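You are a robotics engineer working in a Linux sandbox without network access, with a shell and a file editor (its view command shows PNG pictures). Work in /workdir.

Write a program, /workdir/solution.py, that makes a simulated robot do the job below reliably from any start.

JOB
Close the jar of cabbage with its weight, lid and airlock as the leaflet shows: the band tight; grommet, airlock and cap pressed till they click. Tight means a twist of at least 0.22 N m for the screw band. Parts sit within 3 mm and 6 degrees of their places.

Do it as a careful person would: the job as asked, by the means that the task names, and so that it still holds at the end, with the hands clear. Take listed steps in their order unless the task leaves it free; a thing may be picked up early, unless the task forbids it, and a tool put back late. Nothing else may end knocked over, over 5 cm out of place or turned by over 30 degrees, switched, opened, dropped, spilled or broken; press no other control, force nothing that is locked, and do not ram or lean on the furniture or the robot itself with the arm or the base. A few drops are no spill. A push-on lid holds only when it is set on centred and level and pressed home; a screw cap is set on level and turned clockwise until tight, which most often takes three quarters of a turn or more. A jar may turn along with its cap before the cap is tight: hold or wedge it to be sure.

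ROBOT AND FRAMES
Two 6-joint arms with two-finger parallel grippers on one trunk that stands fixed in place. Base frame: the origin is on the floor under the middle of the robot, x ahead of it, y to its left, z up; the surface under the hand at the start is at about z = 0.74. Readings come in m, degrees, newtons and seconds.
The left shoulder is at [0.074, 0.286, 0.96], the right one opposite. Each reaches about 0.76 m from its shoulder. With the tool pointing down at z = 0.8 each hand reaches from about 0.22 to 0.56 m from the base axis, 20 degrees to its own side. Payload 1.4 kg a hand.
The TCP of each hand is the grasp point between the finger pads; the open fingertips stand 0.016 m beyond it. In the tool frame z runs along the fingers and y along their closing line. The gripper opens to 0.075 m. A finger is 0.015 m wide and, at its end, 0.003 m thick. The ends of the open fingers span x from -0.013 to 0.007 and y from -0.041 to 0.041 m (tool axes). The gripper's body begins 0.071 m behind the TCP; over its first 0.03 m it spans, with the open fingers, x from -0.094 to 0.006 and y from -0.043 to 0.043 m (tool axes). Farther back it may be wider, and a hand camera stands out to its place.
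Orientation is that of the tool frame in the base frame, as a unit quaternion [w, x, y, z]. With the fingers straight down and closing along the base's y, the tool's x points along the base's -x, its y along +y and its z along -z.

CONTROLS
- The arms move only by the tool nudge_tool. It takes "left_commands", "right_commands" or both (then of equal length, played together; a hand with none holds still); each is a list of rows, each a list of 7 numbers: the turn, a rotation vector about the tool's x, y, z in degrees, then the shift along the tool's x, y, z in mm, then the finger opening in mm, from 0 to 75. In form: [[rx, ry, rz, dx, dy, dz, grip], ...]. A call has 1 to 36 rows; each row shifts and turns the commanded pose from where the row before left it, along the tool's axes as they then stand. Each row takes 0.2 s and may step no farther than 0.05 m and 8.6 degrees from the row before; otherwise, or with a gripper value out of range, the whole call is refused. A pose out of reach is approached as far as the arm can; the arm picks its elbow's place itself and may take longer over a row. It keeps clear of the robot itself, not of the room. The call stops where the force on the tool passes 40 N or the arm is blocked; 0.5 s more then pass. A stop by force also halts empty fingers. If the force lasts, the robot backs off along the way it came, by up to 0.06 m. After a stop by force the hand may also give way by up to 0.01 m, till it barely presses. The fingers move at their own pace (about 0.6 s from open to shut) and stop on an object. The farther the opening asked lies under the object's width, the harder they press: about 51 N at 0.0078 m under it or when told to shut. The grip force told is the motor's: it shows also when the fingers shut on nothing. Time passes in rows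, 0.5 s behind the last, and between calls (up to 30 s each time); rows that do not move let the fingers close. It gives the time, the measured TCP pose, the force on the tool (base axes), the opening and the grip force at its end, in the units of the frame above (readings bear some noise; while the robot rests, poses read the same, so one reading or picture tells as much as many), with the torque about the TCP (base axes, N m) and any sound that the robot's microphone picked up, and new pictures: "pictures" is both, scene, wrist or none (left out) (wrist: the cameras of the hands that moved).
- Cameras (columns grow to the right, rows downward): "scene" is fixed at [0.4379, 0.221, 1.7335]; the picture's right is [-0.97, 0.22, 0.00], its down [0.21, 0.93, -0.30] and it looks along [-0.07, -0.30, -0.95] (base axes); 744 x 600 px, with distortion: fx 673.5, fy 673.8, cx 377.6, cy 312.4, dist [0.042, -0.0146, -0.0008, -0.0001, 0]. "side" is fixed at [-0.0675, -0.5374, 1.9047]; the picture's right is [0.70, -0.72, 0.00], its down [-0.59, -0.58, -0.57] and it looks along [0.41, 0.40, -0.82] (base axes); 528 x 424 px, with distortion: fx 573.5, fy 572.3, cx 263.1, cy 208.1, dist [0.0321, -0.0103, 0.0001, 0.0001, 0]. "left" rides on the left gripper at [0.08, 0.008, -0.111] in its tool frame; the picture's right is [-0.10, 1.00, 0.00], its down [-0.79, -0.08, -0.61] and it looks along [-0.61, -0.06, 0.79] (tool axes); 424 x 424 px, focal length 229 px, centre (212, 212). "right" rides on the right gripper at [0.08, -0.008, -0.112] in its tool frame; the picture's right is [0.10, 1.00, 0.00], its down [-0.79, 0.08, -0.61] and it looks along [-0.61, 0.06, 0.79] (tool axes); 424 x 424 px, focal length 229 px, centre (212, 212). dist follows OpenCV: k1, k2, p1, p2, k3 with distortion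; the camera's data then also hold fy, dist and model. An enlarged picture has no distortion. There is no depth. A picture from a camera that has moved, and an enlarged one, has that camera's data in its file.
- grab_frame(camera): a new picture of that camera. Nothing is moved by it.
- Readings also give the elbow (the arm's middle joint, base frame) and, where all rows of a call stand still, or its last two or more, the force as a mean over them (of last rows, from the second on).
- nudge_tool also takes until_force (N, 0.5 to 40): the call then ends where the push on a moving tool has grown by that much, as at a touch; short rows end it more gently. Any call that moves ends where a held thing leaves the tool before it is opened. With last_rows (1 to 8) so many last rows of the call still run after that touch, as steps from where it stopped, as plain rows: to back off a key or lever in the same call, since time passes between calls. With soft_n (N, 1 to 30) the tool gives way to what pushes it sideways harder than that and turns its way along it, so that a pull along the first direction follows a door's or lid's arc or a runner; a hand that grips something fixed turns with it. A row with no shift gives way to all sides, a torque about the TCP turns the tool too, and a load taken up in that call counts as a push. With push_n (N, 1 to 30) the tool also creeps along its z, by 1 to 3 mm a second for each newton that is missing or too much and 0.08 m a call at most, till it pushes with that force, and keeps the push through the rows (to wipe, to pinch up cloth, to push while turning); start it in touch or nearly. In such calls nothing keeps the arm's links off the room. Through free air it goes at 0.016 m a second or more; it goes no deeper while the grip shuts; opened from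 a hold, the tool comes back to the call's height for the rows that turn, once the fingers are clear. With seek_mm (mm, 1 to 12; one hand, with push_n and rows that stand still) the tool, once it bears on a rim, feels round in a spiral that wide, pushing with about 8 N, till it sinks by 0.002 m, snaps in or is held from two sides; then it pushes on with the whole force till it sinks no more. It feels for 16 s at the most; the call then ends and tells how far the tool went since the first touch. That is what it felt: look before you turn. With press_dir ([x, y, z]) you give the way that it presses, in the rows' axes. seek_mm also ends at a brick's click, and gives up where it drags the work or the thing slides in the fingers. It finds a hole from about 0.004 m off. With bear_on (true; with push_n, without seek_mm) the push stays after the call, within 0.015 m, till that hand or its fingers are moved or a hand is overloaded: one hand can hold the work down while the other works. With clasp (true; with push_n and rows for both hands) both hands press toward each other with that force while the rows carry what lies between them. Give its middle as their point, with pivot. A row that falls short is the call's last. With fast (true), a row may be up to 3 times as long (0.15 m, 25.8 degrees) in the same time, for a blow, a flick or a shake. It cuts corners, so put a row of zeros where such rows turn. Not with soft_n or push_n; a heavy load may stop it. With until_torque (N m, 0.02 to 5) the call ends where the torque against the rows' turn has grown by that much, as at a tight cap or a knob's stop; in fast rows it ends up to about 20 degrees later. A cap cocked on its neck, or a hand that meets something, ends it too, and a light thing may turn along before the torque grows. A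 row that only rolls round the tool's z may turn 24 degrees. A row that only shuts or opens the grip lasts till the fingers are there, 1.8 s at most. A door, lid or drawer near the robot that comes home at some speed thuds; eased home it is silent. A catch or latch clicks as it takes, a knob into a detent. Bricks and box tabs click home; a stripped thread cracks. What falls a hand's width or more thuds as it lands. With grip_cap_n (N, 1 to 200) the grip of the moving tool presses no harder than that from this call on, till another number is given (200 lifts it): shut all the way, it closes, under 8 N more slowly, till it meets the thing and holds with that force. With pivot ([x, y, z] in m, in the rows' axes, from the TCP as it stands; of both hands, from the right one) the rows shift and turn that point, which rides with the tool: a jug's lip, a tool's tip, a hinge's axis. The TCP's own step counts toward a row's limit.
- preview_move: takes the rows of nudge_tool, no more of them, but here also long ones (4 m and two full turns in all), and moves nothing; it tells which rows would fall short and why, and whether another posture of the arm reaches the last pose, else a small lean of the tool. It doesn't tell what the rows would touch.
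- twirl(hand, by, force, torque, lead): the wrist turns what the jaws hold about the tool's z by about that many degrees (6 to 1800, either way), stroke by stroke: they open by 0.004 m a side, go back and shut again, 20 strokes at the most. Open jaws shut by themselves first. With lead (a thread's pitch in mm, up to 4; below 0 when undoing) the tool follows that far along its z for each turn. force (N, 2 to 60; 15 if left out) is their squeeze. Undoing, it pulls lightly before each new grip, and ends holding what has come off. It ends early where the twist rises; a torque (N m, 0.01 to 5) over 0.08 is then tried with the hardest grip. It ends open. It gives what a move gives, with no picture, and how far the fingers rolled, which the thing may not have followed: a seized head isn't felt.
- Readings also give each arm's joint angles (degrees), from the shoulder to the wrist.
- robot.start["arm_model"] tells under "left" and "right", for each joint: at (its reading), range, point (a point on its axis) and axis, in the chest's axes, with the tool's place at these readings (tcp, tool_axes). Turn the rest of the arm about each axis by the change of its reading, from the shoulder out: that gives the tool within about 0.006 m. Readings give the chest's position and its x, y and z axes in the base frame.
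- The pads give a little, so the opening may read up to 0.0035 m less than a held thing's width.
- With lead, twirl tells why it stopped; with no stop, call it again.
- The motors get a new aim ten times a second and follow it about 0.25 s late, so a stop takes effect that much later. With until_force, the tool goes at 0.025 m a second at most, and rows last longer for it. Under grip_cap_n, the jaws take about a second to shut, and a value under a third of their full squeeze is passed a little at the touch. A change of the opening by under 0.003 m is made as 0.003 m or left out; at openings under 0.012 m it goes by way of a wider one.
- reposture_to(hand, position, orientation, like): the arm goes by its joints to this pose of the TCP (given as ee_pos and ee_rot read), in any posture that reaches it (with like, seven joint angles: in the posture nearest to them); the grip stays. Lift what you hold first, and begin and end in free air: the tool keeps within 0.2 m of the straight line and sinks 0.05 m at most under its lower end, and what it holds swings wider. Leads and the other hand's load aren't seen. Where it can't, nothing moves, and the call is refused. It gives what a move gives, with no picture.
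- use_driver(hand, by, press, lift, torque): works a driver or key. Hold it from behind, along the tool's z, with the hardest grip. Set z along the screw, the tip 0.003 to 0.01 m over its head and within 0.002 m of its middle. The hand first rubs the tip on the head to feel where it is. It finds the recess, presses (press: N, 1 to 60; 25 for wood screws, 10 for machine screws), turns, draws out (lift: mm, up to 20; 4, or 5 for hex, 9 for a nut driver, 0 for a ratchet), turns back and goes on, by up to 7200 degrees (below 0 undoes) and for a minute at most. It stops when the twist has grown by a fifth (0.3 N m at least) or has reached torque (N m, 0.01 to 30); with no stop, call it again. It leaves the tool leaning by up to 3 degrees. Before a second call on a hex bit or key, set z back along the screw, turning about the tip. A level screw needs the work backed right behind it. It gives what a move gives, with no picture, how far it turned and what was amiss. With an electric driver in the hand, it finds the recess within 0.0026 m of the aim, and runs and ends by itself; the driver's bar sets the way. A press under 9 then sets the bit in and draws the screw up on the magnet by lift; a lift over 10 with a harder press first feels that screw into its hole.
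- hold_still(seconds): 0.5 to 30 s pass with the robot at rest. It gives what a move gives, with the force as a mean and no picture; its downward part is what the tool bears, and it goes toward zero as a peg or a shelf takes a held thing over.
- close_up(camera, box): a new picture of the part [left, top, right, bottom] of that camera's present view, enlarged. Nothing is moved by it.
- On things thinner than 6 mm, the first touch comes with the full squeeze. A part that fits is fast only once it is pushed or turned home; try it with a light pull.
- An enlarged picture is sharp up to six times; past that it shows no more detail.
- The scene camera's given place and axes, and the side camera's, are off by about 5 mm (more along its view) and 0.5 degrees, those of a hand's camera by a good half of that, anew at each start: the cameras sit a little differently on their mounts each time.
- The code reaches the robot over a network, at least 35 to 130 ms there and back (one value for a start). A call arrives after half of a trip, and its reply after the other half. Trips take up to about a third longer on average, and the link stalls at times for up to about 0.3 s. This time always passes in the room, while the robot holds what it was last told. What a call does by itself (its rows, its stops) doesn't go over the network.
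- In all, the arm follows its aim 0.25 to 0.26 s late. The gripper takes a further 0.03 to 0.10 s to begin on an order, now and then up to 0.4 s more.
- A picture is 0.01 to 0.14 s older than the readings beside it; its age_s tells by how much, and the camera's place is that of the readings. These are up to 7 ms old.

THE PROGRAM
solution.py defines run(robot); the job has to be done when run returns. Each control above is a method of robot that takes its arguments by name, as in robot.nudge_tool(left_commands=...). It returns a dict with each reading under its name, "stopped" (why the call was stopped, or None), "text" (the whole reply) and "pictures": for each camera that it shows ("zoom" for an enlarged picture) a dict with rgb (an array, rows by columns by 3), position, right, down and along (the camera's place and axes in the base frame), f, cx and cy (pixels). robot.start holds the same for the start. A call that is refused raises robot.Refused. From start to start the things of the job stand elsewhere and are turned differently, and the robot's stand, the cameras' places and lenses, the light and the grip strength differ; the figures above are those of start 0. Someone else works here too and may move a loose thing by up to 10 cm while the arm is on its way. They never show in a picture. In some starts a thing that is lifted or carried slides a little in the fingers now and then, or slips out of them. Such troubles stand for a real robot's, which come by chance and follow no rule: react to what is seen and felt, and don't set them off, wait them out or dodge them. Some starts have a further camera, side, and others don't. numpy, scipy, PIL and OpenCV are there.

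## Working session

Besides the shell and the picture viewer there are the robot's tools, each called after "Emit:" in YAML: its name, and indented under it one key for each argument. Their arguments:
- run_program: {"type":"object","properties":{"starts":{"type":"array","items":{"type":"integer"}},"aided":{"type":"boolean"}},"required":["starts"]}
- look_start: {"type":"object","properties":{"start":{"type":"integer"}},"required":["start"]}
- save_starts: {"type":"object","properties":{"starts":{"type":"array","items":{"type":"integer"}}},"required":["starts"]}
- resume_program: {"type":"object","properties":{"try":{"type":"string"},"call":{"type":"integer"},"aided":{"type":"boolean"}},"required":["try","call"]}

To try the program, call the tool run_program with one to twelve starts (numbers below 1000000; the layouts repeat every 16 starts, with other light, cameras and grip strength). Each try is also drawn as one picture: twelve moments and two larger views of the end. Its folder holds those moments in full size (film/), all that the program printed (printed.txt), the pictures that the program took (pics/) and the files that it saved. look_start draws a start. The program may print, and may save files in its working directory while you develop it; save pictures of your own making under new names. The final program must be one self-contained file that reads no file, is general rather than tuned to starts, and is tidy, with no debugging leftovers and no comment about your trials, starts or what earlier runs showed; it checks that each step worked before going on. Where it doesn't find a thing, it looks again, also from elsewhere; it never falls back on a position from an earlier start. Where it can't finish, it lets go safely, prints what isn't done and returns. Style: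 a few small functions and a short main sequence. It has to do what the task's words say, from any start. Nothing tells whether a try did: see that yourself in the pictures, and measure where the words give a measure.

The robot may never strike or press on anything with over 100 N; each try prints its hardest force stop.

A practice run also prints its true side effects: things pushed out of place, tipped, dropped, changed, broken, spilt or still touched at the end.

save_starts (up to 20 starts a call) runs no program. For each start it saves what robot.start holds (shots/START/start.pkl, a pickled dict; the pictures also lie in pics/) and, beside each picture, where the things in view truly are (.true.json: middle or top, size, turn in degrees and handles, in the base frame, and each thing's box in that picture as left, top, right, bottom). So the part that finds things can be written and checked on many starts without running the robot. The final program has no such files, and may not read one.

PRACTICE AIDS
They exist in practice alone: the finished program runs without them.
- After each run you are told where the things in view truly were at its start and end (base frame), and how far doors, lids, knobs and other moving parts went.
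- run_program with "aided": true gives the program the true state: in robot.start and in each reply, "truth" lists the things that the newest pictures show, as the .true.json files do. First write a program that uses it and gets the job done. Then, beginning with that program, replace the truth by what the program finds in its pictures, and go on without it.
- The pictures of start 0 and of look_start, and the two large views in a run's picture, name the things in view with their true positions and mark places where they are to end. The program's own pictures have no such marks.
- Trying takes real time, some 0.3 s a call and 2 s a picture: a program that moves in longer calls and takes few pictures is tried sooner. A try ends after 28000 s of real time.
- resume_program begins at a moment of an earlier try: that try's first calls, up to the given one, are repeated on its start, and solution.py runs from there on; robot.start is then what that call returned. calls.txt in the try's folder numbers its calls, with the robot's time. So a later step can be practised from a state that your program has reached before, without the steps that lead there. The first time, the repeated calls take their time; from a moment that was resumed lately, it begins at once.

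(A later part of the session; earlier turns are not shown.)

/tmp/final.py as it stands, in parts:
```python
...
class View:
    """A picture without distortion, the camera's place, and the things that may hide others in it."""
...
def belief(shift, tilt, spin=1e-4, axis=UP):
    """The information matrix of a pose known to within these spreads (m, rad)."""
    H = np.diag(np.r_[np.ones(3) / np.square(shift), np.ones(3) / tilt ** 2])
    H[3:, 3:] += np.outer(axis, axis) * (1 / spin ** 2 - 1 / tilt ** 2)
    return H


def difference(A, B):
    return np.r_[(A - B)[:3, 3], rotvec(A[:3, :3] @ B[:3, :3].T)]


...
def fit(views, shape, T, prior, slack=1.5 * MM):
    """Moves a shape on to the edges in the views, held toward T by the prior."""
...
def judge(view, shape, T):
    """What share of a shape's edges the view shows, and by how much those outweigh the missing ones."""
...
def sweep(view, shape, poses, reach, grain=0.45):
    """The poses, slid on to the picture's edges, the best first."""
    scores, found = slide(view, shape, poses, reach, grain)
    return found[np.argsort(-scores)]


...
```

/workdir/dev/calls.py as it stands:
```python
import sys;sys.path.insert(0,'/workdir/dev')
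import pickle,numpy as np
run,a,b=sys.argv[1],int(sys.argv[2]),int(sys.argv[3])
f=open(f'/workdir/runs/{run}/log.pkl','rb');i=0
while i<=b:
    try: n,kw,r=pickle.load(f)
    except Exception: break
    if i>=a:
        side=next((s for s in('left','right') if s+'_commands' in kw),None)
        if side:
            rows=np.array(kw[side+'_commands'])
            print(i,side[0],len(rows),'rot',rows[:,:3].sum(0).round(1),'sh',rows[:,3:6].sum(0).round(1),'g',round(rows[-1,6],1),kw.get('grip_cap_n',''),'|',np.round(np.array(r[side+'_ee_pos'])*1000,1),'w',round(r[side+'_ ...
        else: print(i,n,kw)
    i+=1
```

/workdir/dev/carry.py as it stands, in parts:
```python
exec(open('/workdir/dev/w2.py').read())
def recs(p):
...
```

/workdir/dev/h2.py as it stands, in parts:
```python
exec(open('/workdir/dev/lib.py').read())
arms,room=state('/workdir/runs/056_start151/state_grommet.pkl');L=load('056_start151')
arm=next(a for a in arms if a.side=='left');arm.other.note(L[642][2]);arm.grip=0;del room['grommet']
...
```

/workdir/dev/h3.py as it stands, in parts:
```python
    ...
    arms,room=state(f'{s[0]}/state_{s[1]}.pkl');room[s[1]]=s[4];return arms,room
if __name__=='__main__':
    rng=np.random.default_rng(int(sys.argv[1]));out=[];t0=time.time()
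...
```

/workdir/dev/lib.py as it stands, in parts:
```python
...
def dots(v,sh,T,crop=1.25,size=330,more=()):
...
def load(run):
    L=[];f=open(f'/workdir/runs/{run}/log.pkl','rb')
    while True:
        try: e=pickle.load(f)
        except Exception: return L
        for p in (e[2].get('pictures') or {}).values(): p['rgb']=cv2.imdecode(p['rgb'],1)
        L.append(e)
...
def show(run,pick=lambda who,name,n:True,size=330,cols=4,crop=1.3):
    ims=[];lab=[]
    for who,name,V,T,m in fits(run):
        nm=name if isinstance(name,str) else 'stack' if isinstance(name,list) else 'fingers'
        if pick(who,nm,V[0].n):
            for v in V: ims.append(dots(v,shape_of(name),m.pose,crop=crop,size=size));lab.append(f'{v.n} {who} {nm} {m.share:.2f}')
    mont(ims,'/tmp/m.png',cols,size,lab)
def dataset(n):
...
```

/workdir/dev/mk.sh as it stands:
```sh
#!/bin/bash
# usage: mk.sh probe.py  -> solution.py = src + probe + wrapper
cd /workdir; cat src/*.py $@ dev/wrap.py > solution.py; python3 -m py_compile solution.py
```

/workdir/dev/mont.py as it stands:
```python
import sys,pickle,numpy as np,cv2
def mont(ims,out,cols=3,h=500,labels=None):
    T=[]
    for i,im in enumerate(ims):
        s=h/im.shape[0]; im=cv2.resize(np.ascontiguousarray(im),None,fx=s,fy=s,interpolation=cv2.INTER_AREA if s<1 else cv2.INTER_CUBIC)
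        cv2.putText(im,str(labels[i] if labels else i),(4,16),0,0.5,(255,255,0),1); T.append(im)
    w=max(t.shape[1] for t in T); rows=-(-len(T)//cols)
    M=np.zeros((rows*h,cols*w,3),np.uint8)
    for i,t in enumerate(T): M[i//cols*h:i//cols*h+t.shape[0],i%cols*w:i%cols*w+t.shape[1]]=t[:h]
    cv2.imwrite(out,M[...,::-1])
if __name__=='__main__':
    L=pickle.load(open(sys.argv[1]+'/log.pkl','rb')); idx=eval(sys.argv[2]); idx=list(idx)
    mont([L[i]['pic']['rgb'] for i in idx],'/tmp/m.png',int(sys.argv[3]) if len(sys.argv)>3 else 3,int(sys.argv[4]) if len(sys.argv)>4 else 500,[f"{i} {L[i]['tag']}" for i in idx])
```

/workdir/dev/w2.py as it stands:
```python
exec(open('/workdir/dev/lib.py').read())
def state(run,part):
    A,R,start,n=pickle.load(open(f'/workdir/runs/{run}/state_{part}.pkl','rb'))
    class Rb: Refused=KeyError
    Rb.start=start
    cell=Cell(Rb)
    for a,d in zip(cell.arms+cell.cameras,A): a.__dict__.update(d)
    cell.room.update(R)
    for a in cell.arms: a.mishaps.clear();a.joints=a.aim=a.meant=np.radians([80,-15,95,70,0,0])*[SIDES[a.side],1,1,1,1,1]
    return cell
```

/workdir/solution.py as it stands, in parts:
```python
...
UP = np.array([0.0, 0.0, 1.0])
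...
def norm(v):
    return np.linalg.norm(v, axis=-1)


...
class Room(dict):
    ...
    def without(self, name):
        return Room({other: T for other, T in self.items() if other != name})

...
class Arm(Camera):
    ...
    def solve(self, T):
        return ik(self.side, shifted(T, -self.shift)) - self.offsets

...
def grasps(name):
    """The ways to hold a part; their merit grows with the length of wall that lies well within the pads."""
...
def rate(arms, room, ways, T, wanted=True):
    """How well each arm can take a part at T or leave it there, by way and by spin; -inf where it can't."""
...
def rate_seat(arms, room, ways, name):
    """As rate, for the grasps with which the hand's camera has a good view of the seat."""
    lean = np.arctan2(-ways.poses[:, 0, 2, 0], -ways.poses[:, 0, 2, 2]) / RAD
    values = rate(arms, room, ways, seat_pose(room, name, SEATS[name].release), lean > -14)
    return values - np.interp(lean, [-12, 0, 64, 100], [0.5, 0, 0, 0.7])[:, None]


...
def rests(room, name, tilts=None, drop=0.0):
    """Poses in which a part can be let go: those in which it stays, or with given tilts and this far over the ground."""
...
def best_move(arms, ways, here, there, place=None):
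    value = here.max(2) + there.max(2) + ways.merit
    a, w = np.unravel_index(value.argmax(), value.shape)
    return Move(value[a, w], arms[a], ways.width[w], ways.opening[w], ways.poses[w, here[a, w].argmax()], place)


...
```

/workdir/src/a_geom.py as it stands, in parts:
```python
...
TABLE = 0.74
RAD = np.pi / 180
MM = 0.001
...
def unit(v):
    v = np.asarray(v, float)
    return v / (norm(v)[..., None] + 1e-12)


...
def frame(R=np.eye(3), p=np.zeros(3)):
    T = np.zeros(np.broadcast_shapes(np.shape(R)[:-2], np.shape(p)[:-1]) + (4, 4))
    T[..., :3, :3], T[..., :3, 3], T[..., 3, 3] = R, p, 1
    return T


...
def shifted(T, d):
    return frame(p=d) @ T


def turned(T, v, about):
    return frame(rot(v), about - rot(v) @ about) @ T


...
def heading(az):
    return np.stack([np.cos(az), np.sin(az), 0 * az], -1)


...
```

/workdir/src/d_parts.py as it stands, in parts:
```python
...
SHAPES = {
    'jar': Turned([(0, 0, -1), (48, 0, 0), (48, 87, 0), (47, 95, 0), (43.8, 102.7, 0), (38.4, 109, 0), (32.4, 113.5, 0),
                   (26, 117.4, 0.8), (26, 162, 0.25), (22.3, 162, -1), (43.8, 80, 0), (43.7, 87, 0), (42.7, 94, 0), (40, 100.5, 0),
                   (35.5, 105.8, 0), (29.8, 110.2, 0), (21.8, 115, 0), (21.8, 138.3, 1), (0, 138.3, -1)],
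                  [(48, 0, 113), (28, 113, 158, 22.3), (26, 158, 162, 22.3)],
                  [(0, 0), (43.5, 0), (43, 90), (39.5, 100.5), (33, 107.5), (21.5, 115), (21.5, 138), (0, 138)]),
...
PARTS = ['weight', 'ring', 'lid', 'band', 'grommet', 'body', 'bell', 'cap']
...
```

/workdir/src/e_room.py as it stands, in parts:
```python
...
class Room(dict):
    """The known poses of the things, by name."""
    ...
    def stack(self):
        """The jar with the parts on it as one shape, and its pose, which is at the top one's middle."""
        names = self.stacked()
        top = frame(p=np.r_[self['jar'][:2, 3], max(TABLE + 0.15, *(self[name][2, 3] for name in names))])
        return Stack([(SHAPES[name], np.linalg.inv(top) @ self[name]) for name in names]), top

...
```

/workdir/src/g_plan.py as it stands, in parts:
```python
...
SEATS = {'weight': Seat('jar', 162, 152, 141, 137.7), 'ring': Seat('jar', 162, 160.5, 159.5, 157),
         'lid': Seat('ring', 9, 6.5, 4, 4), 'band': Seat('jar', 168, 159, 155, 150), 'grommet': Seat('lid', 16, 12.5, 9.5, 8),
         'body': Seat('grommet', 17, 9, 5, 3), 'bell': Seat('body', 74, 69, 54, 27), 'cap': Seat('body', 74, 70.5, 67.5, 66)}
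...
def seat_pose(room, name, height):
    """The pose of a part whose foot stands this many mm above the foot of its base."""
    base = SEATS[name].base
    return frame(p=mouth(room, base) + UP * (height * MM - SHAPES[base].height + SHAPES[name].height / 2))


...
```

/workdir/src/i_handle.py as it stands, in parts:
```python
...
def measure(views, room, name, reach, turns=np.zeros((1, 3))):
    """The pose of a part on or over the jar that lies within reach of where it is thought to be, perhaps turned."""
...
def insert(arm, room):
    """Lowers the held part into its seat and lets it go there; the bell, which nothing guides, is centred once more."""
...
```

View /workdir/runs/067_start190/pics/477_zoom.png

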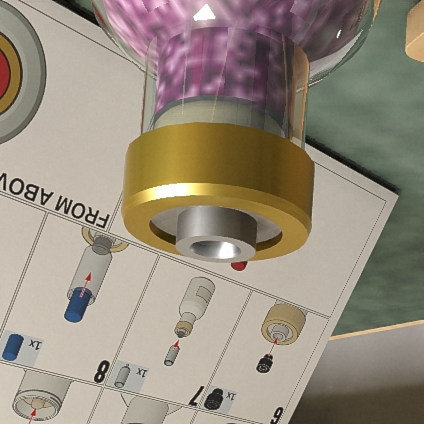

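```bash
cd /workdir; python3 - <<'EOF'
import json,os,numpy as np
d='runs/067_start190';t0=0
for l in open(d+'/calls.txt'):
    n,t,_,k=l.split()[:4];n=int(n);t=float(t)
    if 400<n<480:
        f=f'{d}/pics/{n:03d}_zoom.json'
        print(n,t,'n %.1f'%(t-t0) if k[0]=='n' else np.round(json.load(open(f))['position'],2),end=' | ')
    t0=t
EOF
python3 dev/calls.py 062_start164 930 940 | cut -c1-170; grep -A14 "===== cap" runs/062_start164/out.txt | cut -c1-200; python3 dev/calls.py 056_start158 494 500 | cut -c1-170;grep -A12 "===== grommet" runs/056_start158/out.txt | cut -c1-200
```

```text
401 616.1 n 0.7 | 402 617.6 n 1.5 | 403 619.6 n 2.0 | 404 620.6 n 1.0 | 405 621.5 n 0.9 | 406 622.5 n 1.0 | 407 623.5 n 1.0 | 408 624.5 n 1.0 | 409 625.5 n 1.0 | 410 628.6 n 3.1 | 411 629.6 n 1.0 | 412 631.4 n 1.8 | 413 639.3 n 7.9 | 414 640.6 n 1.3 | 930 l 1 rot [ 0.1  0.2 -0. ] sh [ 1.5 -1.1  0.6] g 55.0  | [ 333.8 -284.4  764. ] w 55.4 0.1 [-0.3, 3.2, 1.8]  
931 l 1 rot [0.1 0.2 0. ] sh [ 1.1 -0.7  0.4] g 55.0  | [ 333.7 -284.5  763.7] w 55.4 0.1 [-2.0, 2.3, 1.0]  
932 l 1 rot [ 0.  -0.1  0.1] sh [ 0.9 -0.5  0.3] g 55.0  | [ 333.9 -284.5  763.7] w 55.4 0.0 [-2.0, 3.0, 1.2]  
933 l 1 rot [ 0.1 -0.1  0.1] sh [ 0.9 -0.7  0.3] g 55.0  | [ 334.1 -285.1  764. ] w 55.4 0.8 [0.9, -0.3, 2.6]  
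934 l 1 rot [-0. -0. -0.] sh [0. 0. 0.] g 36.0 15 | [ 333.3 -285.1  763.8] w 39.8 11.5 [0.8, -1.1, 2.3]  
935 l 2 rot [-0. -0. -0.] sh [0. 0. 0.] g 36.0  | [ 333.3 -285.2  763.8] w 39.8 12.1 [0.5, -0.3, 2.6]  
936 l 6 rot [ 0.  0. -0.] sh [-30.4   1.1 -26. ] g 36.0  | [ 327.8 -277.8  778.2] w 39.8 11.4 [1.8, -2.2, -2.1]  
937 l 36 rot [-24.6  25.7 -86.1] sh [ -18.1   36.3 -346. ] g 36.0  | [ 310.1   35.5 1018.7] w 39.5 9.7 [0.4, -1.4, 1.8]  
938 l 17 rot [  3.9  22.4 -96.9] sh [-225.6   67.7   91.3] g 36.0  | [379.9  74.3 932.6] w 37.8 0.1 [1.2, 0.0, 0.1] stopped in row 7 (left hand): the held thing left the 
939 l 1 rot [-0.  0.  0.] sh [0. 0. 0.] g 36.0  | [379.9  74.3 932.7] w 37.8 0.0 [-0.3, 0.0, -0.6]  
940 r 1 rot [-0.4  0.5 -0.7] sh [-0.9  1.1  3.6] g 36.0  | [ 108.1 -564.4 1083.6] w 36.4 0.1 [-0.6, 0.8, 0.1]  
===== cap 890 cpu 200
  [895] jar 0.66 [ 0.17 -0.05] [0.477, -0.079, 0.821] -9.0 0
  [900] recognise cap 2 sh 0.79 ev 4.7 riv 2.5 t180 [ 0.32 -0.27]
  [900] located cap [-146.3 -200.1    0.3] t180 TRUE [-145. -200.   -0.] t180
  [900] plan left lean -132 w 41.0 [  3.17   9.75 -11.34] value -0.68 (array([0.42, 0.16, 0.78]), array([ 0., -1.,  0.]))
cap: the cap is not where it was
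  [911] jar 0.66 [ 0.01 -0.01] [0.477, -0.079, 0.821] -9.0 0
  [916] recognise cap 2 sh 0.75 ev 4.6 riv 2.5 t180 [ 0.32 -0.27]
  [916] located cap [-146.3 -200.1    0.4] t180 TRUE [-145. -200.   -0.] t180
  [916] plan left lean -132 w 41.0 [ -1.07  10.2  -11.34] value -0.99 (array([0.42, 0.16, 0.78]), array([ 0., -1.,  0.]))
  [921] aim cap 0.67 [-146.7 -210.3    2.8] t178 TRUE [-145. -200.   -0.] t180
  [936] took cap width 39.8 11.4
  [938] STOPPED: stopped in row 7 (left hand): the held thing left the tool; the commanded pose is now the measured one thud, thud, thud
cap: the left arm was stopped: stopped in row 7 (left hand): the held thing left the tool; the commanded pose is now the measured one
  [942] jar 0.67 [0.   0.01] [0.477, -0.079, 0.821] -9.0 0
494 r 1 rot [-0.  0.  0.] sh [-0.  0.  0.] g 9.0 15 | [ 574.9 -251.3  757.8] w 13.3 10.3 [-0.3, -0.3, 2.5]  
495 r 2 rot [-0.  0.  0.] sh [-0.  0.  0.] g 9.0  | [ 574.9 -251.3  757.9] w 13.3 9.8 [-0.4, -0.7, 0.2]  
496 r 5 rot [0. 0. 0.] sh [ 23.5  -0.4 -32.4] g 9.0  | [ 571.4 -250.5  786.6] w 13.3 10.2 [1.3, 0.4, 0.3]  
497 r 36 rot [ -15.8  -32.6 -155.8] sh [ 377.   155.9 -110.7] g 9.0  | [ 382.8   91.9 1061.2] w 13.3 9.7 [-0.7, 0.6, 0.5]  
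498 r 10 rot [-0.  0.  0.] sh [172.1 -14.5 174.2] g 9.0  | [407.8 119.5 819.5] w 13.3 10.2 [0.2, -0.2, 0.2]  
499 close_up {'camera': 'right', 'box': [0, 0, 424, 424]}
500 r 4 rot [ 0.2 -0.3 -0.1] sh [21.3 -1.4 20.2] g 9.0  | [409.9 120.9 789.6] w 13.3 10.5 [-0.7, 0.3, 1.1]  
===== grommet 471 cpu 93
  [475] jar 0.66 [ 1.5  -1.11] [0.488, -0.045, 0.821] -90.0 0
  [480] recognise grommet 2 sh 0.95 ev 5.1 riv 1.1 t180 [ 0.58 -0.23]
  [480] located grommet [  89.6 -198.    -0.3] t180 TRUE [  89. -199.   -0.] t180
  [480] plan right lean 144 w 14.0 [  2.93  -9.02 -13.69] value -1.17 (array([0.42, 0.14, 0.77]), array([0.71, 0.71, 0.  ]))
  [483] aim grommet 0.87 [  89.7 -197.7    0.9] t179 TRUE [  89. -199.   -0.] t180
  [496] took grommet width 13.3 10.2
  [510] lowered, left 3.5 [-0.1  0.9  3.5  0.1  0.   0. ]
  [516] jar 0.67 [-0.    0.01] [0.488, -0.045, 0.821] -90.0 0
  [522] recognise grommet 2 sh 0.92 ev 2.8 riv 0.6 t90 [0.42 0.14]
  [522] located grommet [-75.9 171.7  20. ] t90 TRUE [-75. 171.  20.] t90
  [522] plan left lean 72 w 21.0 [-7.02 -7.79 10.81] value 1.03 None
  [525] aim grommet 0.82 [-76.3 172.   20.3] t90 TRUE [-75. 171.  20.] t90Traceback (most recent call last):
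  File "<stdin>", line 7, in <module>
FileNotFoundError: [Errno 2] No such file or directory: 'runs/067_start190/pics/415_zoom.json'
```

```bash
cd /workdir; awk '$2>1195 && $2<1900' runs/067_start182/calls.txt | awk '{if($4=="close_up"){if(c){printf "%dn ",c};c=0;printf "c%d ",$1}else c++}'; echo; awk '$2>1195' runs/067_start182/calls.txt | head -1; for r in 056_start150 062_start166; do sed -n '/===== bell/,/===== cap/p' runs/$r/out.txt | grep -E "plan|lowered|took|INSPECT|bell:" | cut -c1-150; done
```

```text
1n c836 c837 1n c839 c840 10n c851 15n c867 c868 c869 1n c871 c872 1n c874 c875 9n c885 2n c888 c889 9n c899 c900 2n c903 c904 2n c907 c908 1n c910 c911 11n c923 c924 6n c931 c932 18n c951 c952 3n c956 c957 8n c966 c967 3n c971 c972 2n c975 c976 1n c978 c979 12n c992 c993 11n c1005 c1006 3n c1010 c1011 5n c1017 c1018 2n c1021 c1022 6n c1029 c1030 16n c1047 c1048 1n c1050 2n c1053 c1054 8n c1063 c1064 6n c1071 c1072 3n c1076 c1077 9n c1087 c1088 1n c1090 c1091 5n c1097 c1098 13n c1112 c1113 3n c1117 c1118 1n c1120 c1121 1n c1123 c1124 1n c1126 c1127 1n c1129 c1130 14n c1145 c1146 2n c1149 c1150 2n c1153 c1154 1n c1156 c1157 1n c1159 c1160 1n c1162 c1163 15n c1179 c1180 1n c1182 16n c1199 c1200 c1201 1n c1203 c1204 1n c1206 c1207 10n c1218 2n c1221 c1222 13n c1236 c1237 3n c1241 c1242 3n c1246 c1247 3n c1251 c1252 11n c1264 c1265 4n c1270 c1271 16n c1288 c1289 11n c1301 c1302 4n c1307 c1308 5n c1314 3n c1318 2n c1321 21n c1343 c1344 3n c1348 c1349 3n c1353 c1354 c1355 1n c1357 c1358 1n c1360 c1361 1n c1363 c1364 1n c1366 c1367 12n c1380 2n c1383 c1384 
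835 1201.3 s nudge_tool
  [819] plan right lean -90 w 22.0 [9.   0.   5.75] value 0.26 (array([ 0.32, -0.12,  0.75]), array([ 0.71, -0.71,  0.  ]))
  [834] took bell width 21.1 11.9
  [842] lowered, left 0.3 [ 0.6  0.4  0.3 -0.  -0.1  0.1]
  [853] plan right lean 72 w 22.0 [-7.02  7.79 18.31] value 0.96 None
  [865] took bell width 21.1 11.6
  [934] lowered, left -5.0 [-1.  -0.8 -5.  -0.4  0.4 -0.1]
  [998] INSPECT bell [ 3.  27.   1.5] TRUE [  1.   1. 199.] t2
  [1055] INSPECT bell [ 1.7 27.1  0.8] TRUE [  1.   1. 199.] t0
  [931] plan right lean -108 w 22.0 [12.03  0.   -6.56] value 0.21 (array([ 0.32, -0.1 ,  0.75]), array([0., 1., 0.]))
  [945] took bell width 21.1 12.5
  [953] lowered, left -0.3 [-1.1  0.1 -0.3  0.1  0.1  0.1]
  [963] plan right lean 60 w 22.0 [ 0.93 -8.84 20.35] value 1.26 None
  [975] took bell width 21.1 11.6
  [1019] lowered, left -6.1 [-1.5 -1.2 -6.1 -0.3  0.5 -0. ]
  [1066] INSPECT bell [ 1.6 27.3  0.5] TRUE [ -1.   1. 199.] t0
```

```bash
cd /workdir; python3 - <<'EOF'
import cv2,numpy as np
d='runs/067_start182/pics'
ns=[910,911,923,924,978,979,992,993,1029,1030,1097,1098,1129,1130,1145,1146,1162,1163]
ims=[]
for n in ns:
    im=cv2.resize(cv2.imread(f'{d}/{n:03d}_zoom.png'),(230,230));cv2.putText(im,str(n),(4,16),0,.55,(0,255,255),2);ims.append(im)
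cv2.imwrite('/tmp/m182.png',np.vstack([np.hstack(ims[i:i+6]) for i in range(0,18,6)]))
EOF
```

```text
[ WARN:0@0.008] global loadsave.cpp:275 findDecoder imread_('runs/067_start182/pics/910_zoom.png'): can't open/read file: check file path/integrity
Traceback (most recent call last):
  File "<stdin>", line 6, in <module>
cv2.error: OpenCV(4.12.0) /io/opencv/modules/imgproc/src/resize.cpp:4208: error: (-215:Assertion failed) !ssize.empty() in function 'resize'
```

View /tmp/m182.png

```text
The path /tmp/m182.png does not exist. Please provide a valid path.
```

```bash
cd /workdir; ls runs/067_start182/pics/*_zoom.png | wc -l; ls runs/067_start182/pics | grep png | sort -n | sed -n '1,8p;$p' | tr '\n' ' '; grep -c close_up runs/067_start182/calls.txt; grep -c close_up runs/067_start190/calls.txt;  ls runs/067_start190/pics/*_zoom.png | wc -l
```

```text
367
000_left.png 000_right.png 000_scene.png 000_side.png 004_zoom.png 005_zoom.png 006_zoom.png 007_zoom.png 1559_zoom.png 367
1080
1080
```

```bash
cd /workdir; cat > dev/picmap.py <<'EOF'
import glob,os
def picmap(d):
    fs=sorted(glob.glob(d+'/pics/*_zoom.png'),key=lambda f:int(os.path.basename(f).split('_')[0]))
    cs=[int(l.split()[0]) for l in open(d+'/calls.txt') if 'close_up' in l]
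    return dict(zip(cs,fs))
EOF
python3 - <<'EOF'
import cv2,numpy as np,sys,json
sys.path.insert(0,'dev');from picmap import picmap
M=picmap('runs/067_start182')
ns=[910,911,923,924,978,979,992,993,1029,1030,1097,1098,1129,1130,1145,1146,1162,1163]
ims=[]
for n in ns:
    im=cv2.resize(cv2.imread(M[n]),(230,230));cv2.putText(im,str(n),(4,16),0,.55,(0,255,255),2);ims.append(im)
cv2.imwrite('/tmp/m182.png',np.vstack([np.hstack(ims[i:i+6]) for i in range(0,18,6)]))
M=picmap('runs/067_start190');t0=0
for l in open('runs/067_start190/calls.txt'):
    n,t,_,k=l.split()[:4];n=int(n);t=float(t)
    if 455<n<494: print(n,'n %.1f'%(t-t0) if k[0]=='n' else np.round(json.load(open(M[n][:-3]+'json'))['position'],2),end=' | ')
    t0=t
EOF
```

```text
456 [0.23 0.35 1.05] | 457 [0.23 0.35 1.05] | 458 [0.23 0.35 1.05] | 459 [0.23 0.35 1.05] | 460 [0.23 0.35 1.05] | 461 n 4.0 | 462 [0.22 0.1  1.06] | 463 [0.22 0.1  1.06] | 464 [0.22 0.1  1.06] | 465 [0.22 0.1  1.06] | 466 [0.22 0.1  1.06] | 467 [0.22 0.1  1.06] | 468 n 8.5 | 469 [0.25 0.05 1.82] | 470 n 7.9 | 471 n 0.7 | 472 [ 0.54 -0.45  0.88] | 473 [ 0.54 -0.45  0.88] | 474 n 21.8 | 475 n 0.8 | 476 [ 0.57 -0.28  0.95] | 477 [ 0.57 -0.28  0.95] | 478 n 1.7 | 479 n 1.2 | 480 n 0.8 | 481 n 0.8 | 482 n 0.8 | 483 n 0.8 | 484 n 1.4 | 485 n 0.9 | 486 n 1.8 | 487 n 7.9 | 488 n 0.8 | 489 n 0.8 | 490 n 7.8 | 491 n 1.2 | 492 [0.25 0.05 1.82] | 493 [0.25 0.05 1.82] | 
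```

View /tmp/m182.png

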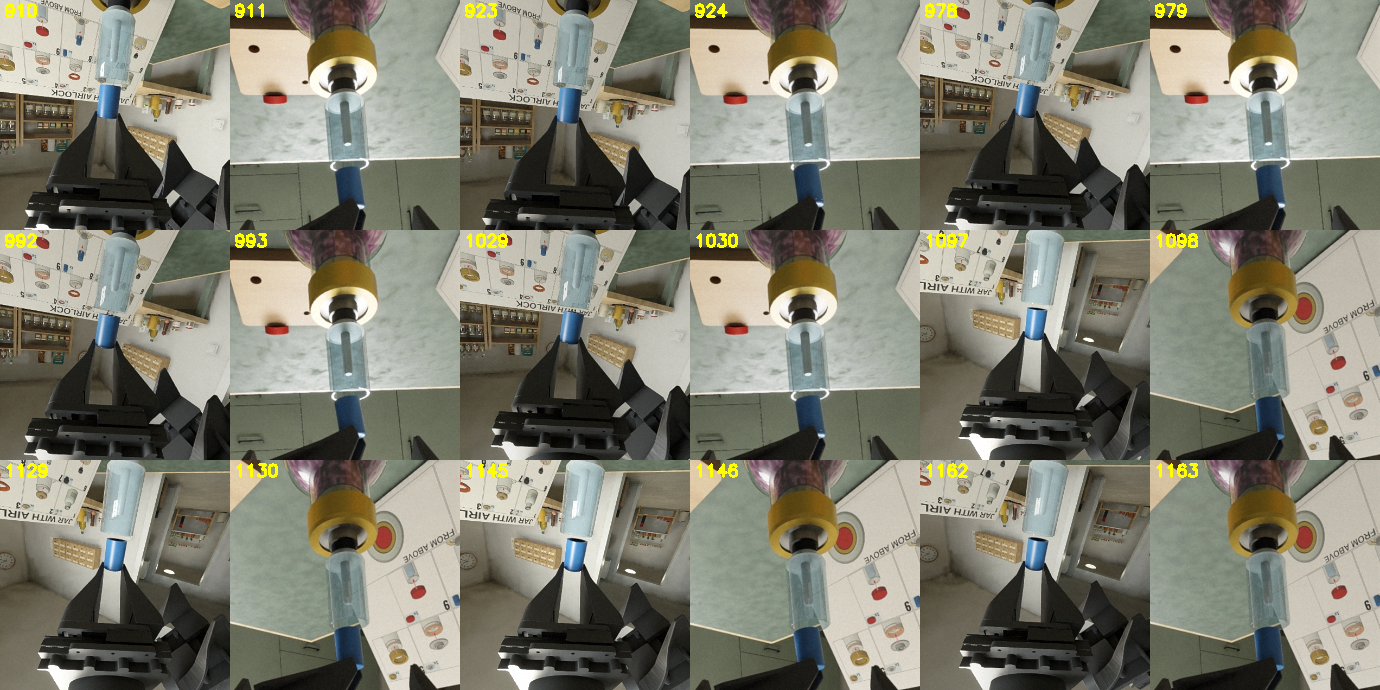

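```bash
cd /workdir; cat > dev/b6.py <<'EOF'
exec(open('/workdir/dev/lib.py').read())
from picmap import picmap
def pic(f):
    p=json.load(open(f[:-3]+'json'));p['rgb']=cv2.imread(f)[...,::-1].copy();return View(p)
def setup(d,ns,xy):
    M=picmap(d);room=Room(jar=frame(p=np.r_[xy,TABLE+.081]))
    for k in PARTS[:6]: room[k]=seat_pose(room,k,SEATS[k].home)
    views=[]
    for n in ns:
        v=pic(M[n]);stack,T=room.stack()
        tried=sweep(v,stack,[shifted(turned(T,t*v.R[:,2],T[:3,3]),unit(T[:3,3]-v.eye)*z) for z in np.linspace(-.04,.04,9) for t in (-.1,-.05,0,.05,.1)],.05,.3)
        m=max((fit([v],stack,S,belief(.01,.1)) for S in tried[:4]),key=lambda m:m.evidence)
        m=fit([v],stack,m.pose,belief(.01,.1),slack=.8*MM)
        v.camera=T@np.linalg.inv(m.pose)@v.camera;views.append(v);print('reg',n,round(m.share,2),(v.eye-T[:3,3])*1000)
    return views,room
if __name__=='__main__':
    ims=[]
    for ns in ((910,911),(978,979),(1129,1130)):
        views,room=setup('/workdir/runs/067_start182',ns,(.479,-.062))
        room['bell']=seat_pose(room,'bell',79)
        b=measure(views,room,'bell',12*MM,np.r_[[[0,0,0]],0.15*heading(np.arange(6)*np.pi/3)])
        print(ns,difference(b.pose,room['bell'])/np.repeat([MM,RAD],3),[judge(v,SHAPES['bell'],b.pose)[0] for v in views])
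        ims+=[dots(v,SHAPES['bell'],b.pose,crop=2.2,size=420,more=[(SHAPES['body'],room['body'])]) for v in views]
    mont(ims,'/tmp/m.png',3,420,None) if 0 else cv2.imwrite('/tmp/m.png',np.vstack([np.hstack(ims[0::2]),np.hstack(ims[1::2])])[...,::-1])
EOF
OMP_NUM_THREADS=1 python3 dev/b6.py
```

```text
reg 910 0.68 [-124.67  -75.53   58.72]
reg 911 0.72 [-45.93 260.93 132.59]
(910, 911) [-0.5  -1.44 -0.11 -0.58  1.26 -0.  ] [np.float64(0.8122217216100912), np.float64(0.5488873807869139)]
reg 978 0.68 [-122.72  -75.17   44.78]
reg 979 0.72 [-45.67 259.82 132.23]
(978, 979) [-1.14 -0.12 -0.51 -0.36  0.9  -0.61] [np.float64(0.7987072414046215), np.float64(0.5950355156751372)]
reg 1129 0.33 [   5.23 -173.84  -23.03]
reg 1130 0.7 [-208.53  170.49  131.8 ]
(1129, 1130) [-1.94 -1.03  1.51 -4.54 -5.15 -0.01] [np.float64(0.2906333417412099), np.float64(0.6073953034490437)]
```

View /tmp/m.png

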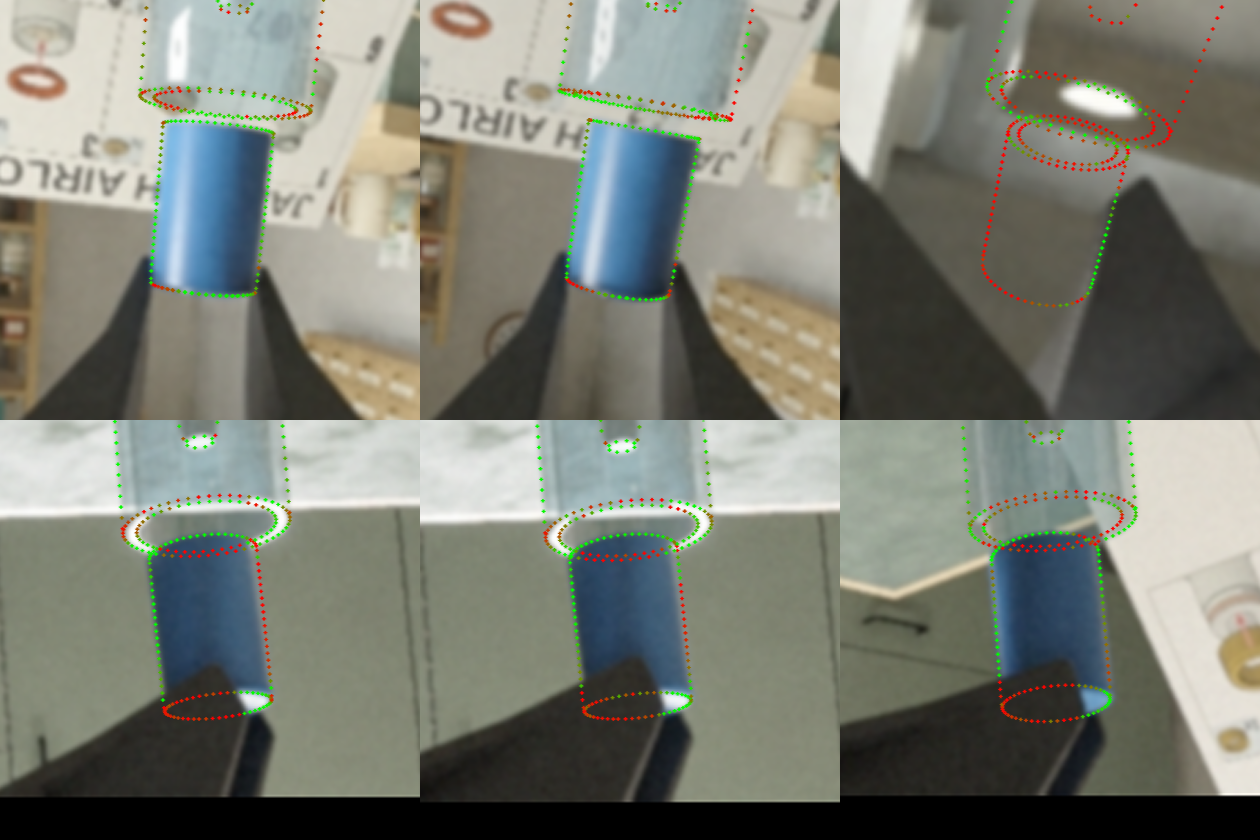

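```bash
cd /workdir; cp solution.py bak/solution_067.py; cat > /tmp/d3.py <<'EOF'
exec(open('/workdir/dev/w2.py').read())
import re
def recs(p):
    with open(p,'rb') as f:
        while True:
            try: yield pickle.load(f)
            except EOFError: return
for run,name in (('056_start158','grommet'),('056_start151','grommet'),('056_start148','cap'),('062_start167','grommet'),('062_start167','bell'),('056_start152','body'),('062_start161','body'),('062_start168','body'),('062_start159','weight'),('056_start154','body'),('062_start162','bell')):
    cell=state(run,name);room,arms=cell.room,cell.arms
    if name not in room: continue
    ways, others = grasps(name), room.without(name)
    here, seat = rate(arms, others, ways, room[name]), rate_seat(arms, others, ways, name)
    move = best_move(arms, ways, here, seat);print('##',run,name,room[name][:3,3],room[name][:3,2],'jar',room['jar'][:2,3],'direct',round(move.value,2))
    places = rests(others, name);tables = [rate(arms, others, ways, T) for T in places]
    worth = [best_move(arms, ways, table, seat).value for table in tables];O=[]
    for table, T, value in zip(tables, places, worth):
            onward = max(min(best_move(arms, ways, table, further).value, v) for further, v in zip(tables, worth))
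            first = best_move(arms, ways, here, table, T)
            v = min(first.value + 0.5, max(value, onward - 0.7)) + 0.1 * first.value - 0.7 - norm((T - room[name])[:2, 3])
            if v>-np.inf:
                a=arms.index(first.arm);w=np.argmin(np.abs(ways.poses-first.pick).sum((2,3)).min(1));s=table[a,w].argmax()
                q0,q1=first.arm.solve(shifted(room[name]@first.pick,.04*UP)),first.arm.solve(shifted(T@ways.poses[w,s],.04*UP))
                O.append((v,f'{v:.2f} first {first.value:.2f} then {value:.2f} {first.arm.side} {T[:2,3]} {T[:3,2]} dq {((q1-q0)/RAD).round()}'))
    for v,s in sorted(O,reverse=True)[:6]: print('  ',s,flush=True)
EOF
OMP_NUM_THREADS=1 nohup python3 /tmp/d3.py > /tmp/d3.txt 2>&1 &
cd /workdir; dev/mk.sh
```

```text
(no output)
```

Emit:
run_program:
  starts: [182]
  aided: true

```text
start 182: the program ran to its end; ended at 1752 s after 1245 calls; force stops 0; side effects: none; picture: runs/068_start182/film.png
truly, at the start (base frame, m): fermenting jar middle [0.479, -0.064, 0.821], turned -13.0 degrees; clay weight middle [0.53, 0.143, 0.768], turned -139.0 degrees; sealing ring middle [0.531, 0.245, 0.762], turned -130.0 degrees; pierced lid middle [0.442, 0.045, 0.753], turned -100.0 degrees; float bell middle [0.318, -0.264, 0.751], turned -91.0 degrees; screw band middle [0.391, 0.146, 0.763], turned -151.0 degrees; rubber grommet middle [0.515, -0.238, 0.749], turned 107.0 degrees; airlock body middle [0.422, -0.399, 0.757], turned 7.0 degrees; airlock cap middle [0.415, -0.339, 0.758], turned 0.0 degrees; airlock board middle [0.43, -0.26, 0.749], turned -90.0 degrees; lid board middle [0.492, 0.162, 0.749], turned -82.0 degrees
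truly, at the end (base frame, m): fermenting jar middle [0.479, -0.063, 0.821], turned -21.0 degrees; clay weight middle [0.479, -0.064, 0.888], turned -162.0 degrees; pierced lid middle [0.478, -0.063, 0.909], turned -96.0 degrees; float bell middle [0.478, -0.062, 0.955], turned 42.0 degrees; screw band middle [0.479, -0.063, 0.9], turned -13.0 degrees; rubber grommet middle [0.478, -0.063, 0.918], turned 150.0 degrees; airlock body middle [0.478, -0.063, 0.949], turned -143.0 degrees; airlock cap middle [0.478, -0.063, 0.984], turned 120.0 degrees
```

```bash
cd /workdir; cp bak/solution_067.py solution.py; sed -n '/===== bell/,/===== cap/p' runs/068_start182/out.txt | grep -E "plan|lowered|took|INSPECT|bell:|measure bell" | cut -c1-170; cat /tmp/d3.txt | cut -c1-170
```

```text
  [861] plan right lean -90 w 22.0 [ 9.    0.   -2.75] value 0.38 (array([ 0.32, -0.14,  0.75]), array([ 0.71, -0.71,  0.  ]))
  [872] took bell width 21.3 11.9
  [881] lowered, left -0.2 [-1.2  0.  -0.2  0.3 -0.1  0.3]
  [893] plan right lean 66 w 22.0 [-6.52  7.24 19.37] value 1.12 None
  [903] took bell width 20.9 14.3
  [909]   measure bell [0.85, 0.64] moved [ 0.   0.1 -1.8  0.4  0.3] at [ -8.9   4.2 267.6] t1 TRUE [ -9.   4. 266.] t1
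  [915]   measure bell [0.87, 0.57] moved [-0.8 -0.5  0.3  0.1 -1.1] at [ -0.8   0.  253.4] t1 TRUE [ -1.   0. 252.] t1
  [919]   measure bell [0.83, 0.52] moved [-0.3 -0.1  0.1  0.2 -0.6] at [ -1.2  -0.3 252.9] t1 TRUE [ -1.  -1. 251.] t2
  [922]   measure bell [0.8, 0.49] moved [-0.7 -0.3 -0.4 -1.3  2.1] at [ -1.5  -0.6 252.7] t2 TRUE [ -1.   0. 251.] t3
  [931]   measure bell [0.86, 0.63] moved [ 0.9  0.5  0.4  0.5 -2.1] at [ -1.1  -0.9 253.4] t2 TRUE [ -1.  -1. 252.] t1
  [943]   measure bell [0.85, 0.56] moved [-0.3 -0.  -0.2  0.3  0.7] at [ -1.3   0.6 251.8] t1 TRUE [ -2.   0. 250.] t3
  [951]   measure bell [0.86, 0.53] moved [ 0.  -0.1  0.1  0.4 -0.7] at [ -1.8  -0.7 252.7] t1 TRUE [ -2.  -1. 251.] t2
  [961] lowered, left 17.1 [ 0.4  0.3 17.1  0.   0.1  0.1]
  [968]   measure bell [0.84, 0.59] moved [-1.5 -0.7  0.1 -3.5  8.8] at [ -3.2  -0.5 252.4] t10 TRUE [ -4.  -1. 251.] t11
  [981]   measure bell [0.78, 0.61] moved [-0.3 -0.4  0.1  1.4  0.4] at [ -1.3   0.  254.5] t1 TRUE [ -2.   0. 253.] t2
  [988]   measure bell [0.78, 0.65] moved [-0.1  0.1 -0.  -0.6 -0.5] at [ -2.2  -0.3 253.5] t1 TRUE [ -3.   0. 252.] t3
  [996]   measure bell [0.75, 0.58] moved [-0.5 -0.   0.  -0.6 -0.8] at [ -2.6   1.8 251.6] t1 TRUE [ -3.   2. 251.] t3
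  [1001]   measure bell [0.7, 0.5] moved [-0.3 -0.2  0.6  2.7 -2.9] at [ -1.2   0.5 253.2] t4 TRUE [ -2.   0. 252.] t3
  [1008]   measure bell [0.8, 0.62] moved [ 0.8  0.2 -0.7 -2.8  3.6] at [ -0.6  -2.4 252.6] t5 TRUE [ -1.  -2. 251.] t7
  [1017] lowered, left -1.3 [-0.9 -0.3 -1.3 -0.2  0.1  0. ]
  [1021]   measure bell [0.75, 0.71] moved [ 0.7  0.6 -0.2 -1.5  0.1] at [ -2.    0.3 229.1] t1 TRUE [ -2.   0. 228.] t2
  [1025]   measure bell [0.7, 0.68] moved [-0.3  0.3  0.1  1.4  0.9] at [ -2.9   2.8 228.9] t2 TRUE [ -3.   2. 227.] t2
  [1030]   measure bell [0.75, 0.7] moved [ 0.4 -0.1 -0.1 -1.3 -0.8] at [ -2.   -0.5 227.6] t2 TRUE [ -2.  -1. 226.] t1
  [1043]   measure bell [0.7, 0.71] moved [ 0.  -0.2 -0.   0.4  0.6] at [ -1.1  -0.5 228.2] t1 TRUE [ -1.  -1. 227.] t2
  [1046]   measure bell [0.68, 0.74] moved [-0.   0.1  0.   0.1  0. ] at [ -1.   -0.8 228.2] t1 TRUE [ -1.  -1. 227.] t1
  [1058]   measure bell [0.76, 0.77] moved [-0.1  0.   0.1 -0.1 -0.5] at [ -2.8   0.9 227.3] t0 TRUE [ -3.   1. 226.] t1
  [1064]   measure bell [0.61, 0.65] moved [-1.2  2.   0.1 -0.7 -0.4] at [ -1.8   2.1 200.4] t1 TRUE [ -2.   2. 199.] t0
  [1064] INSPECT bell [ 2.3 27.1  0.8] TRUE [ -2.   2. 199.] t0
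  [1137]   measure bell [0.68, 0.64] moved [-0.1  0.6  0.1 -0.1  0.3] at [ -0.7   0.8 200.3] t0 TRUE [ -1.   1. 199.] t0
  [1137] INSPECT bell [ 0.6 27.1  0.3] TRUE [ -1.   1. 199.] t0
## 056_start158 grommet [ 0.58 -0.23  0.75] [ 0.  0. -1.] jar [ 0.49 -0.03] direct -inf
   -1.22 first -0.56 then 1.03 right [0.42 0.14] [0.71 0.71 0.  ] dq [ 59. -20.  38. -66. -38. -96.]
## 056_start151 grommet [ 0.27 -0.12  0.75] [-0. -0. -1.] jar [0.4  0.01] direct -inf
   -0.24 first 0.28 then 1.05 right [0.38 0.22] [0.71 0.71 0.  ] dq [  3.   1.  -6. -78.  10.  44.]
## 056_start148 cap [ 0.33 -0.28  0.75] [ 0. -0. -1.] jar [ 0.54 -0.13] direct -inf
   -0.08 first 0.51 then 1.46 left [0.44 0.14] [ 0.    1.   -0.07] dq [25.  0. -2. 67. 34. 40.]
   -0.11 first 0.48 then 1.76 left [0.44 0.14] [ 0.   -1.   -0.07] dq [ 65. -25.  45.  22. -42. -87.]
   -0.12 first 0.47 then 1.75 left [0.44 0.14] [ 0.71  0.71 -0.07] dq [ 22. -27.  49.  16.  34.  95.]
   -0.47 first 0.12 then 1.60 right [0.36 0.12] [ 0.71  0.71 -0.07] dq [ 76.   1.  -5. -67. -29. -38.]
   -0.63 first -0.02 then 1.31 right [0.36 0.12] [ 0.    1.   -0.07] dq [ 74.   1.  -5. -64. -12. -95.]
   -0.82 first -0.16 then 1.49 right [0.44 0.14] [ 1.    0.   -0.07] dq [ 81.  15. -40. -32. -67.  -4.]
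## 062_start167 grommet [ 0.27 -0.12  0.75] [-0. -0. -1.] jar [0.41 0.02] direct -inf
   -0.21 first 0.31 then 1.06 right [0.38 0.22] [0.71 0.71 0.  ] dq [  3.   0.  -5. -78.  10.  44.]
## 062_start167 bell [ 0.44 -0.06  0.75] [-0.11  0.99  0.03] jar [0.41 0.02] direct -inf
   -0.22 first 0.24 then 0.94 right [0.38 0.22] [0.71 0.71 0.  ] dq [ 37.  19. -38.  -2. -41.  83.]
   -0.22 first 0.23 then 0.80 right [ 0.38 -0.32] [ 0. -1.  0.] dq [  -8.  -27.   46.  -28.  -29. -181.]
   -0.22 first 0.22 then 0.81 right [ 0.38 -0.32] [0. 1. 0.] dq [-38. -16.  29.  -9.  -6. -32.]
   -0.44 first 0.03 then 1.23 right [ 0.38 -0.32] [ 0.71 -0.71  0.  ] dq [-15. -25.  40. -22. -65. 116.]
   -0.44 first 0.44 then 0.49 right [ 0.38 -0.32] [-0.71 -0.71  0.  ] dq [ -13.  -13.   22.   -8.  -25. -141.]
   -0.54 first -0.06 then 1.24 right [ 0.38 -0.32] [0.71 0.71 0.  ] dq [-40. -23.  36. -15.  -3.  14.]
## 056_start152 body [ 0.57 -0.17  0.76] [ 0.99  0.1  -0.  ] jar [ 0.52 -0.03] direct -inf
   1.13 first 1.72 then 1.91 right [ 0.34 -0.06] [0. 1. 0.] dq [ 32. -38.  66. -29.  -0. -53.]
   1.03 first 1.80 then 1.81 right [ 0.34 -0.06] [0.71 0.71 0.  ] dq [ 28. -35.  62. -26.  -1. -12.]
   0.93 first 1.69 then 1.83 right [0.46 0.18] [0.71 0.71 0.  ] dq [ 37.  22. -45.  24.  -2.  -3.]
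   0.91 first 1.66 then 1.81 right [0.38 0.14] [1. 0. 0.] dq [ 40.  -5.  11. -10.  -7.  46.]
   0.91 first 1.76 then 1.79 right [0.38 0.14] [0.71 0.71 0.  ] dq [ 42.   6. -12.   6.  -4.   1.]
   0.87 first 1.43 then 1.69 right [ 0.34 -0.06] [-0.71  0.71  0.  ] dq [  30.  -25.   46.    1.    7. -100.]
## 062_start161 body [ 0.57 -0.25  0.76] [ 0.04 -1.    0.01] jar [ 0.5  -0.06] direct -inf
   0.65 first 1.11 then 1.51 right [ 0.32 -0.16] [ 0. -1.  0.] dq [ 28. -41.  75. -35.  -3.  30.]
   0.60 first 1.00 then 1.47 right [ 0.32 -0.16] [-0.71  0.71  0.  ] dq [  1. -42.  76. -33.   3. 139.]
   0.47 first 0.85 then 1.79 right [ 0.32 -0.16] [ 0.71 -0.71  0.  ] dq [ 29. -45.  81. -29.   1. -13.]
   0.40 first 0.91 then 1.51 right [0.46 0.14] [ 0.71 -0.71  0.  ] dq [ 42.   4.  -5. -17.  -3.  -2.]
   0.36 first 0.92 then 1.70 right [0.36 0.14] [ 0.71 -0.71  0.  ] dq [51.  3. -4. -4. -4.  7.]
   0.28 first 0.68 then 1.94 right [ 0.32 -0.16] [0. 1. 0.] dq [ -4. -11.  26.  29.   9. 178.]
## 062_start168 body [ 0.58 -0.18  0.76] [1.   0.1  0.01] jar [ 0.53 -0.04] direct -inf
   1.13 first 1.73 then 1.92 right [ 0.34 -0.06] [0. 1. 0.] dq [ 34. -38.  67. -29.  -1. -52.]
   1.02 first 1.80 then 1.81 right [ 0.34 -0.06] [0.71 0.71 0.  ] dq [ 30. -35.  62. -26.  -1. -10.]
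   0.91 first 1.52 then 1.81 right [0.48 0.16] [0.71 0.71 0.  ] dq [ 36.  18. -39.  21.  -1.  -5.]
   0.90 first 1.65 then 1.81 right [0.38 0.14] [1. 0. 0.] dq [ 41.  -6.  12. -10.  -8.  47.]
   0.90 first 1.76 then 1.80 right [0.38 0.14] [0.71 0.71 0.  ] dq [ 43.   6. -11.   6.  -4.   3.]
   0.87 first 1.43 then 1.70 right [ 0.34 -0.06] [-0.71  0.71  0.  ] dq [ 32. -26.  47.   1.   7. -99.]
## 062_start159 weight [0.49 0.06 0.76] [ 0.17 -0.78  0.61] jar [ 0.44 -0.08] direct 0.32
   0.88 first 1.40 then 2.32 right [ 0.4 -0.4] [0. 0. 1.] dq [-49. -17.  35.   9. -37.  66.]
   0.46 first 0.73 then 2.25 right [0.38 0.16] [0. 0. 1.] dq [  1.  10.  -8.   8.  25. 177.]
## 056_start154 body [ 0.49 -0.27  0.76] [ 1.   -0.01  0.  ] jar [0.49 0.03] direct 1.27
   1.31 first 1.79 then 1.95 right [ 0.38 -0.32] [ 0.71 -0.71  0.  ] dq [-15. -29.  51. -26.   4.  30.]
   1.27 first 1.79 then 1.91 right [ 0.38 -0.32] [0.71 0.71 0.  ] dq [  2. -30.  53. -27.  -3. -44.]
   1.20 first 1.87 then 1.83 right [ 0.38 -0.32] [1. 0. 0.] dq [ -6. -23.  42. -19.   0.  -7.]
   1.10 first 1.56 then 1.77 right [ 0.38 -0.32] [ 0. -1.  0.] dq [-15. -34.  59. -26.  -5.  75.]
   0.95 first 1.53 then 1.62 right [ 0.38 -0.32] [0. 1. 0.] dq [  1. -34.  60. -25.   5. -89.]
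   0.90 first 1.69 then 1.89 right [0.4  0.18] [0.71 0.71 0.  ] dq [ 49.  32. -63.  32.  -0.   4.]
## 062_start162 bell [ 0.5  -0.37  0.76] [-0.83  0.38  0.4 ] jar [ 0.45 -0.11] direct -inf
   1.13 first 1.76 then 1.74 right [ 0.42 -0.4 ] [0. 0. 1.] dq [-17.  24. -49.  84.  21.  24.]
   0.63 first 1.23 then 1.74 right [0.4  0.14] [0. 0. 1.] dq [  71.   36.  -68.   60.  -24. -129.]
   0.17 first 0.64 then 0.89 right [ 0.42 -0.4 ] [ 0. -1.  0.] dq [   5.  -19.   29.    1.  -17. -122.]
   0.10 first 1.35 then 0.75 right [ 0.42 -0.4 ] [-0.71 -0.71  0.  ] dq [ -4. -34.  62. -40.  11. -76.]
   -0.03 first 1.01 then 0.66 right [ 0.42 -0.4 ] [0. 1. 0.] dq [  0. -31.  58. -33. -26.  66.]
   -0.17 first 1.61 then 0.87 right [0.4  0.14] [-0.71 -0.71  0.  ] dq [ 62.   9.  -5. -26.  -6. -19.]
```

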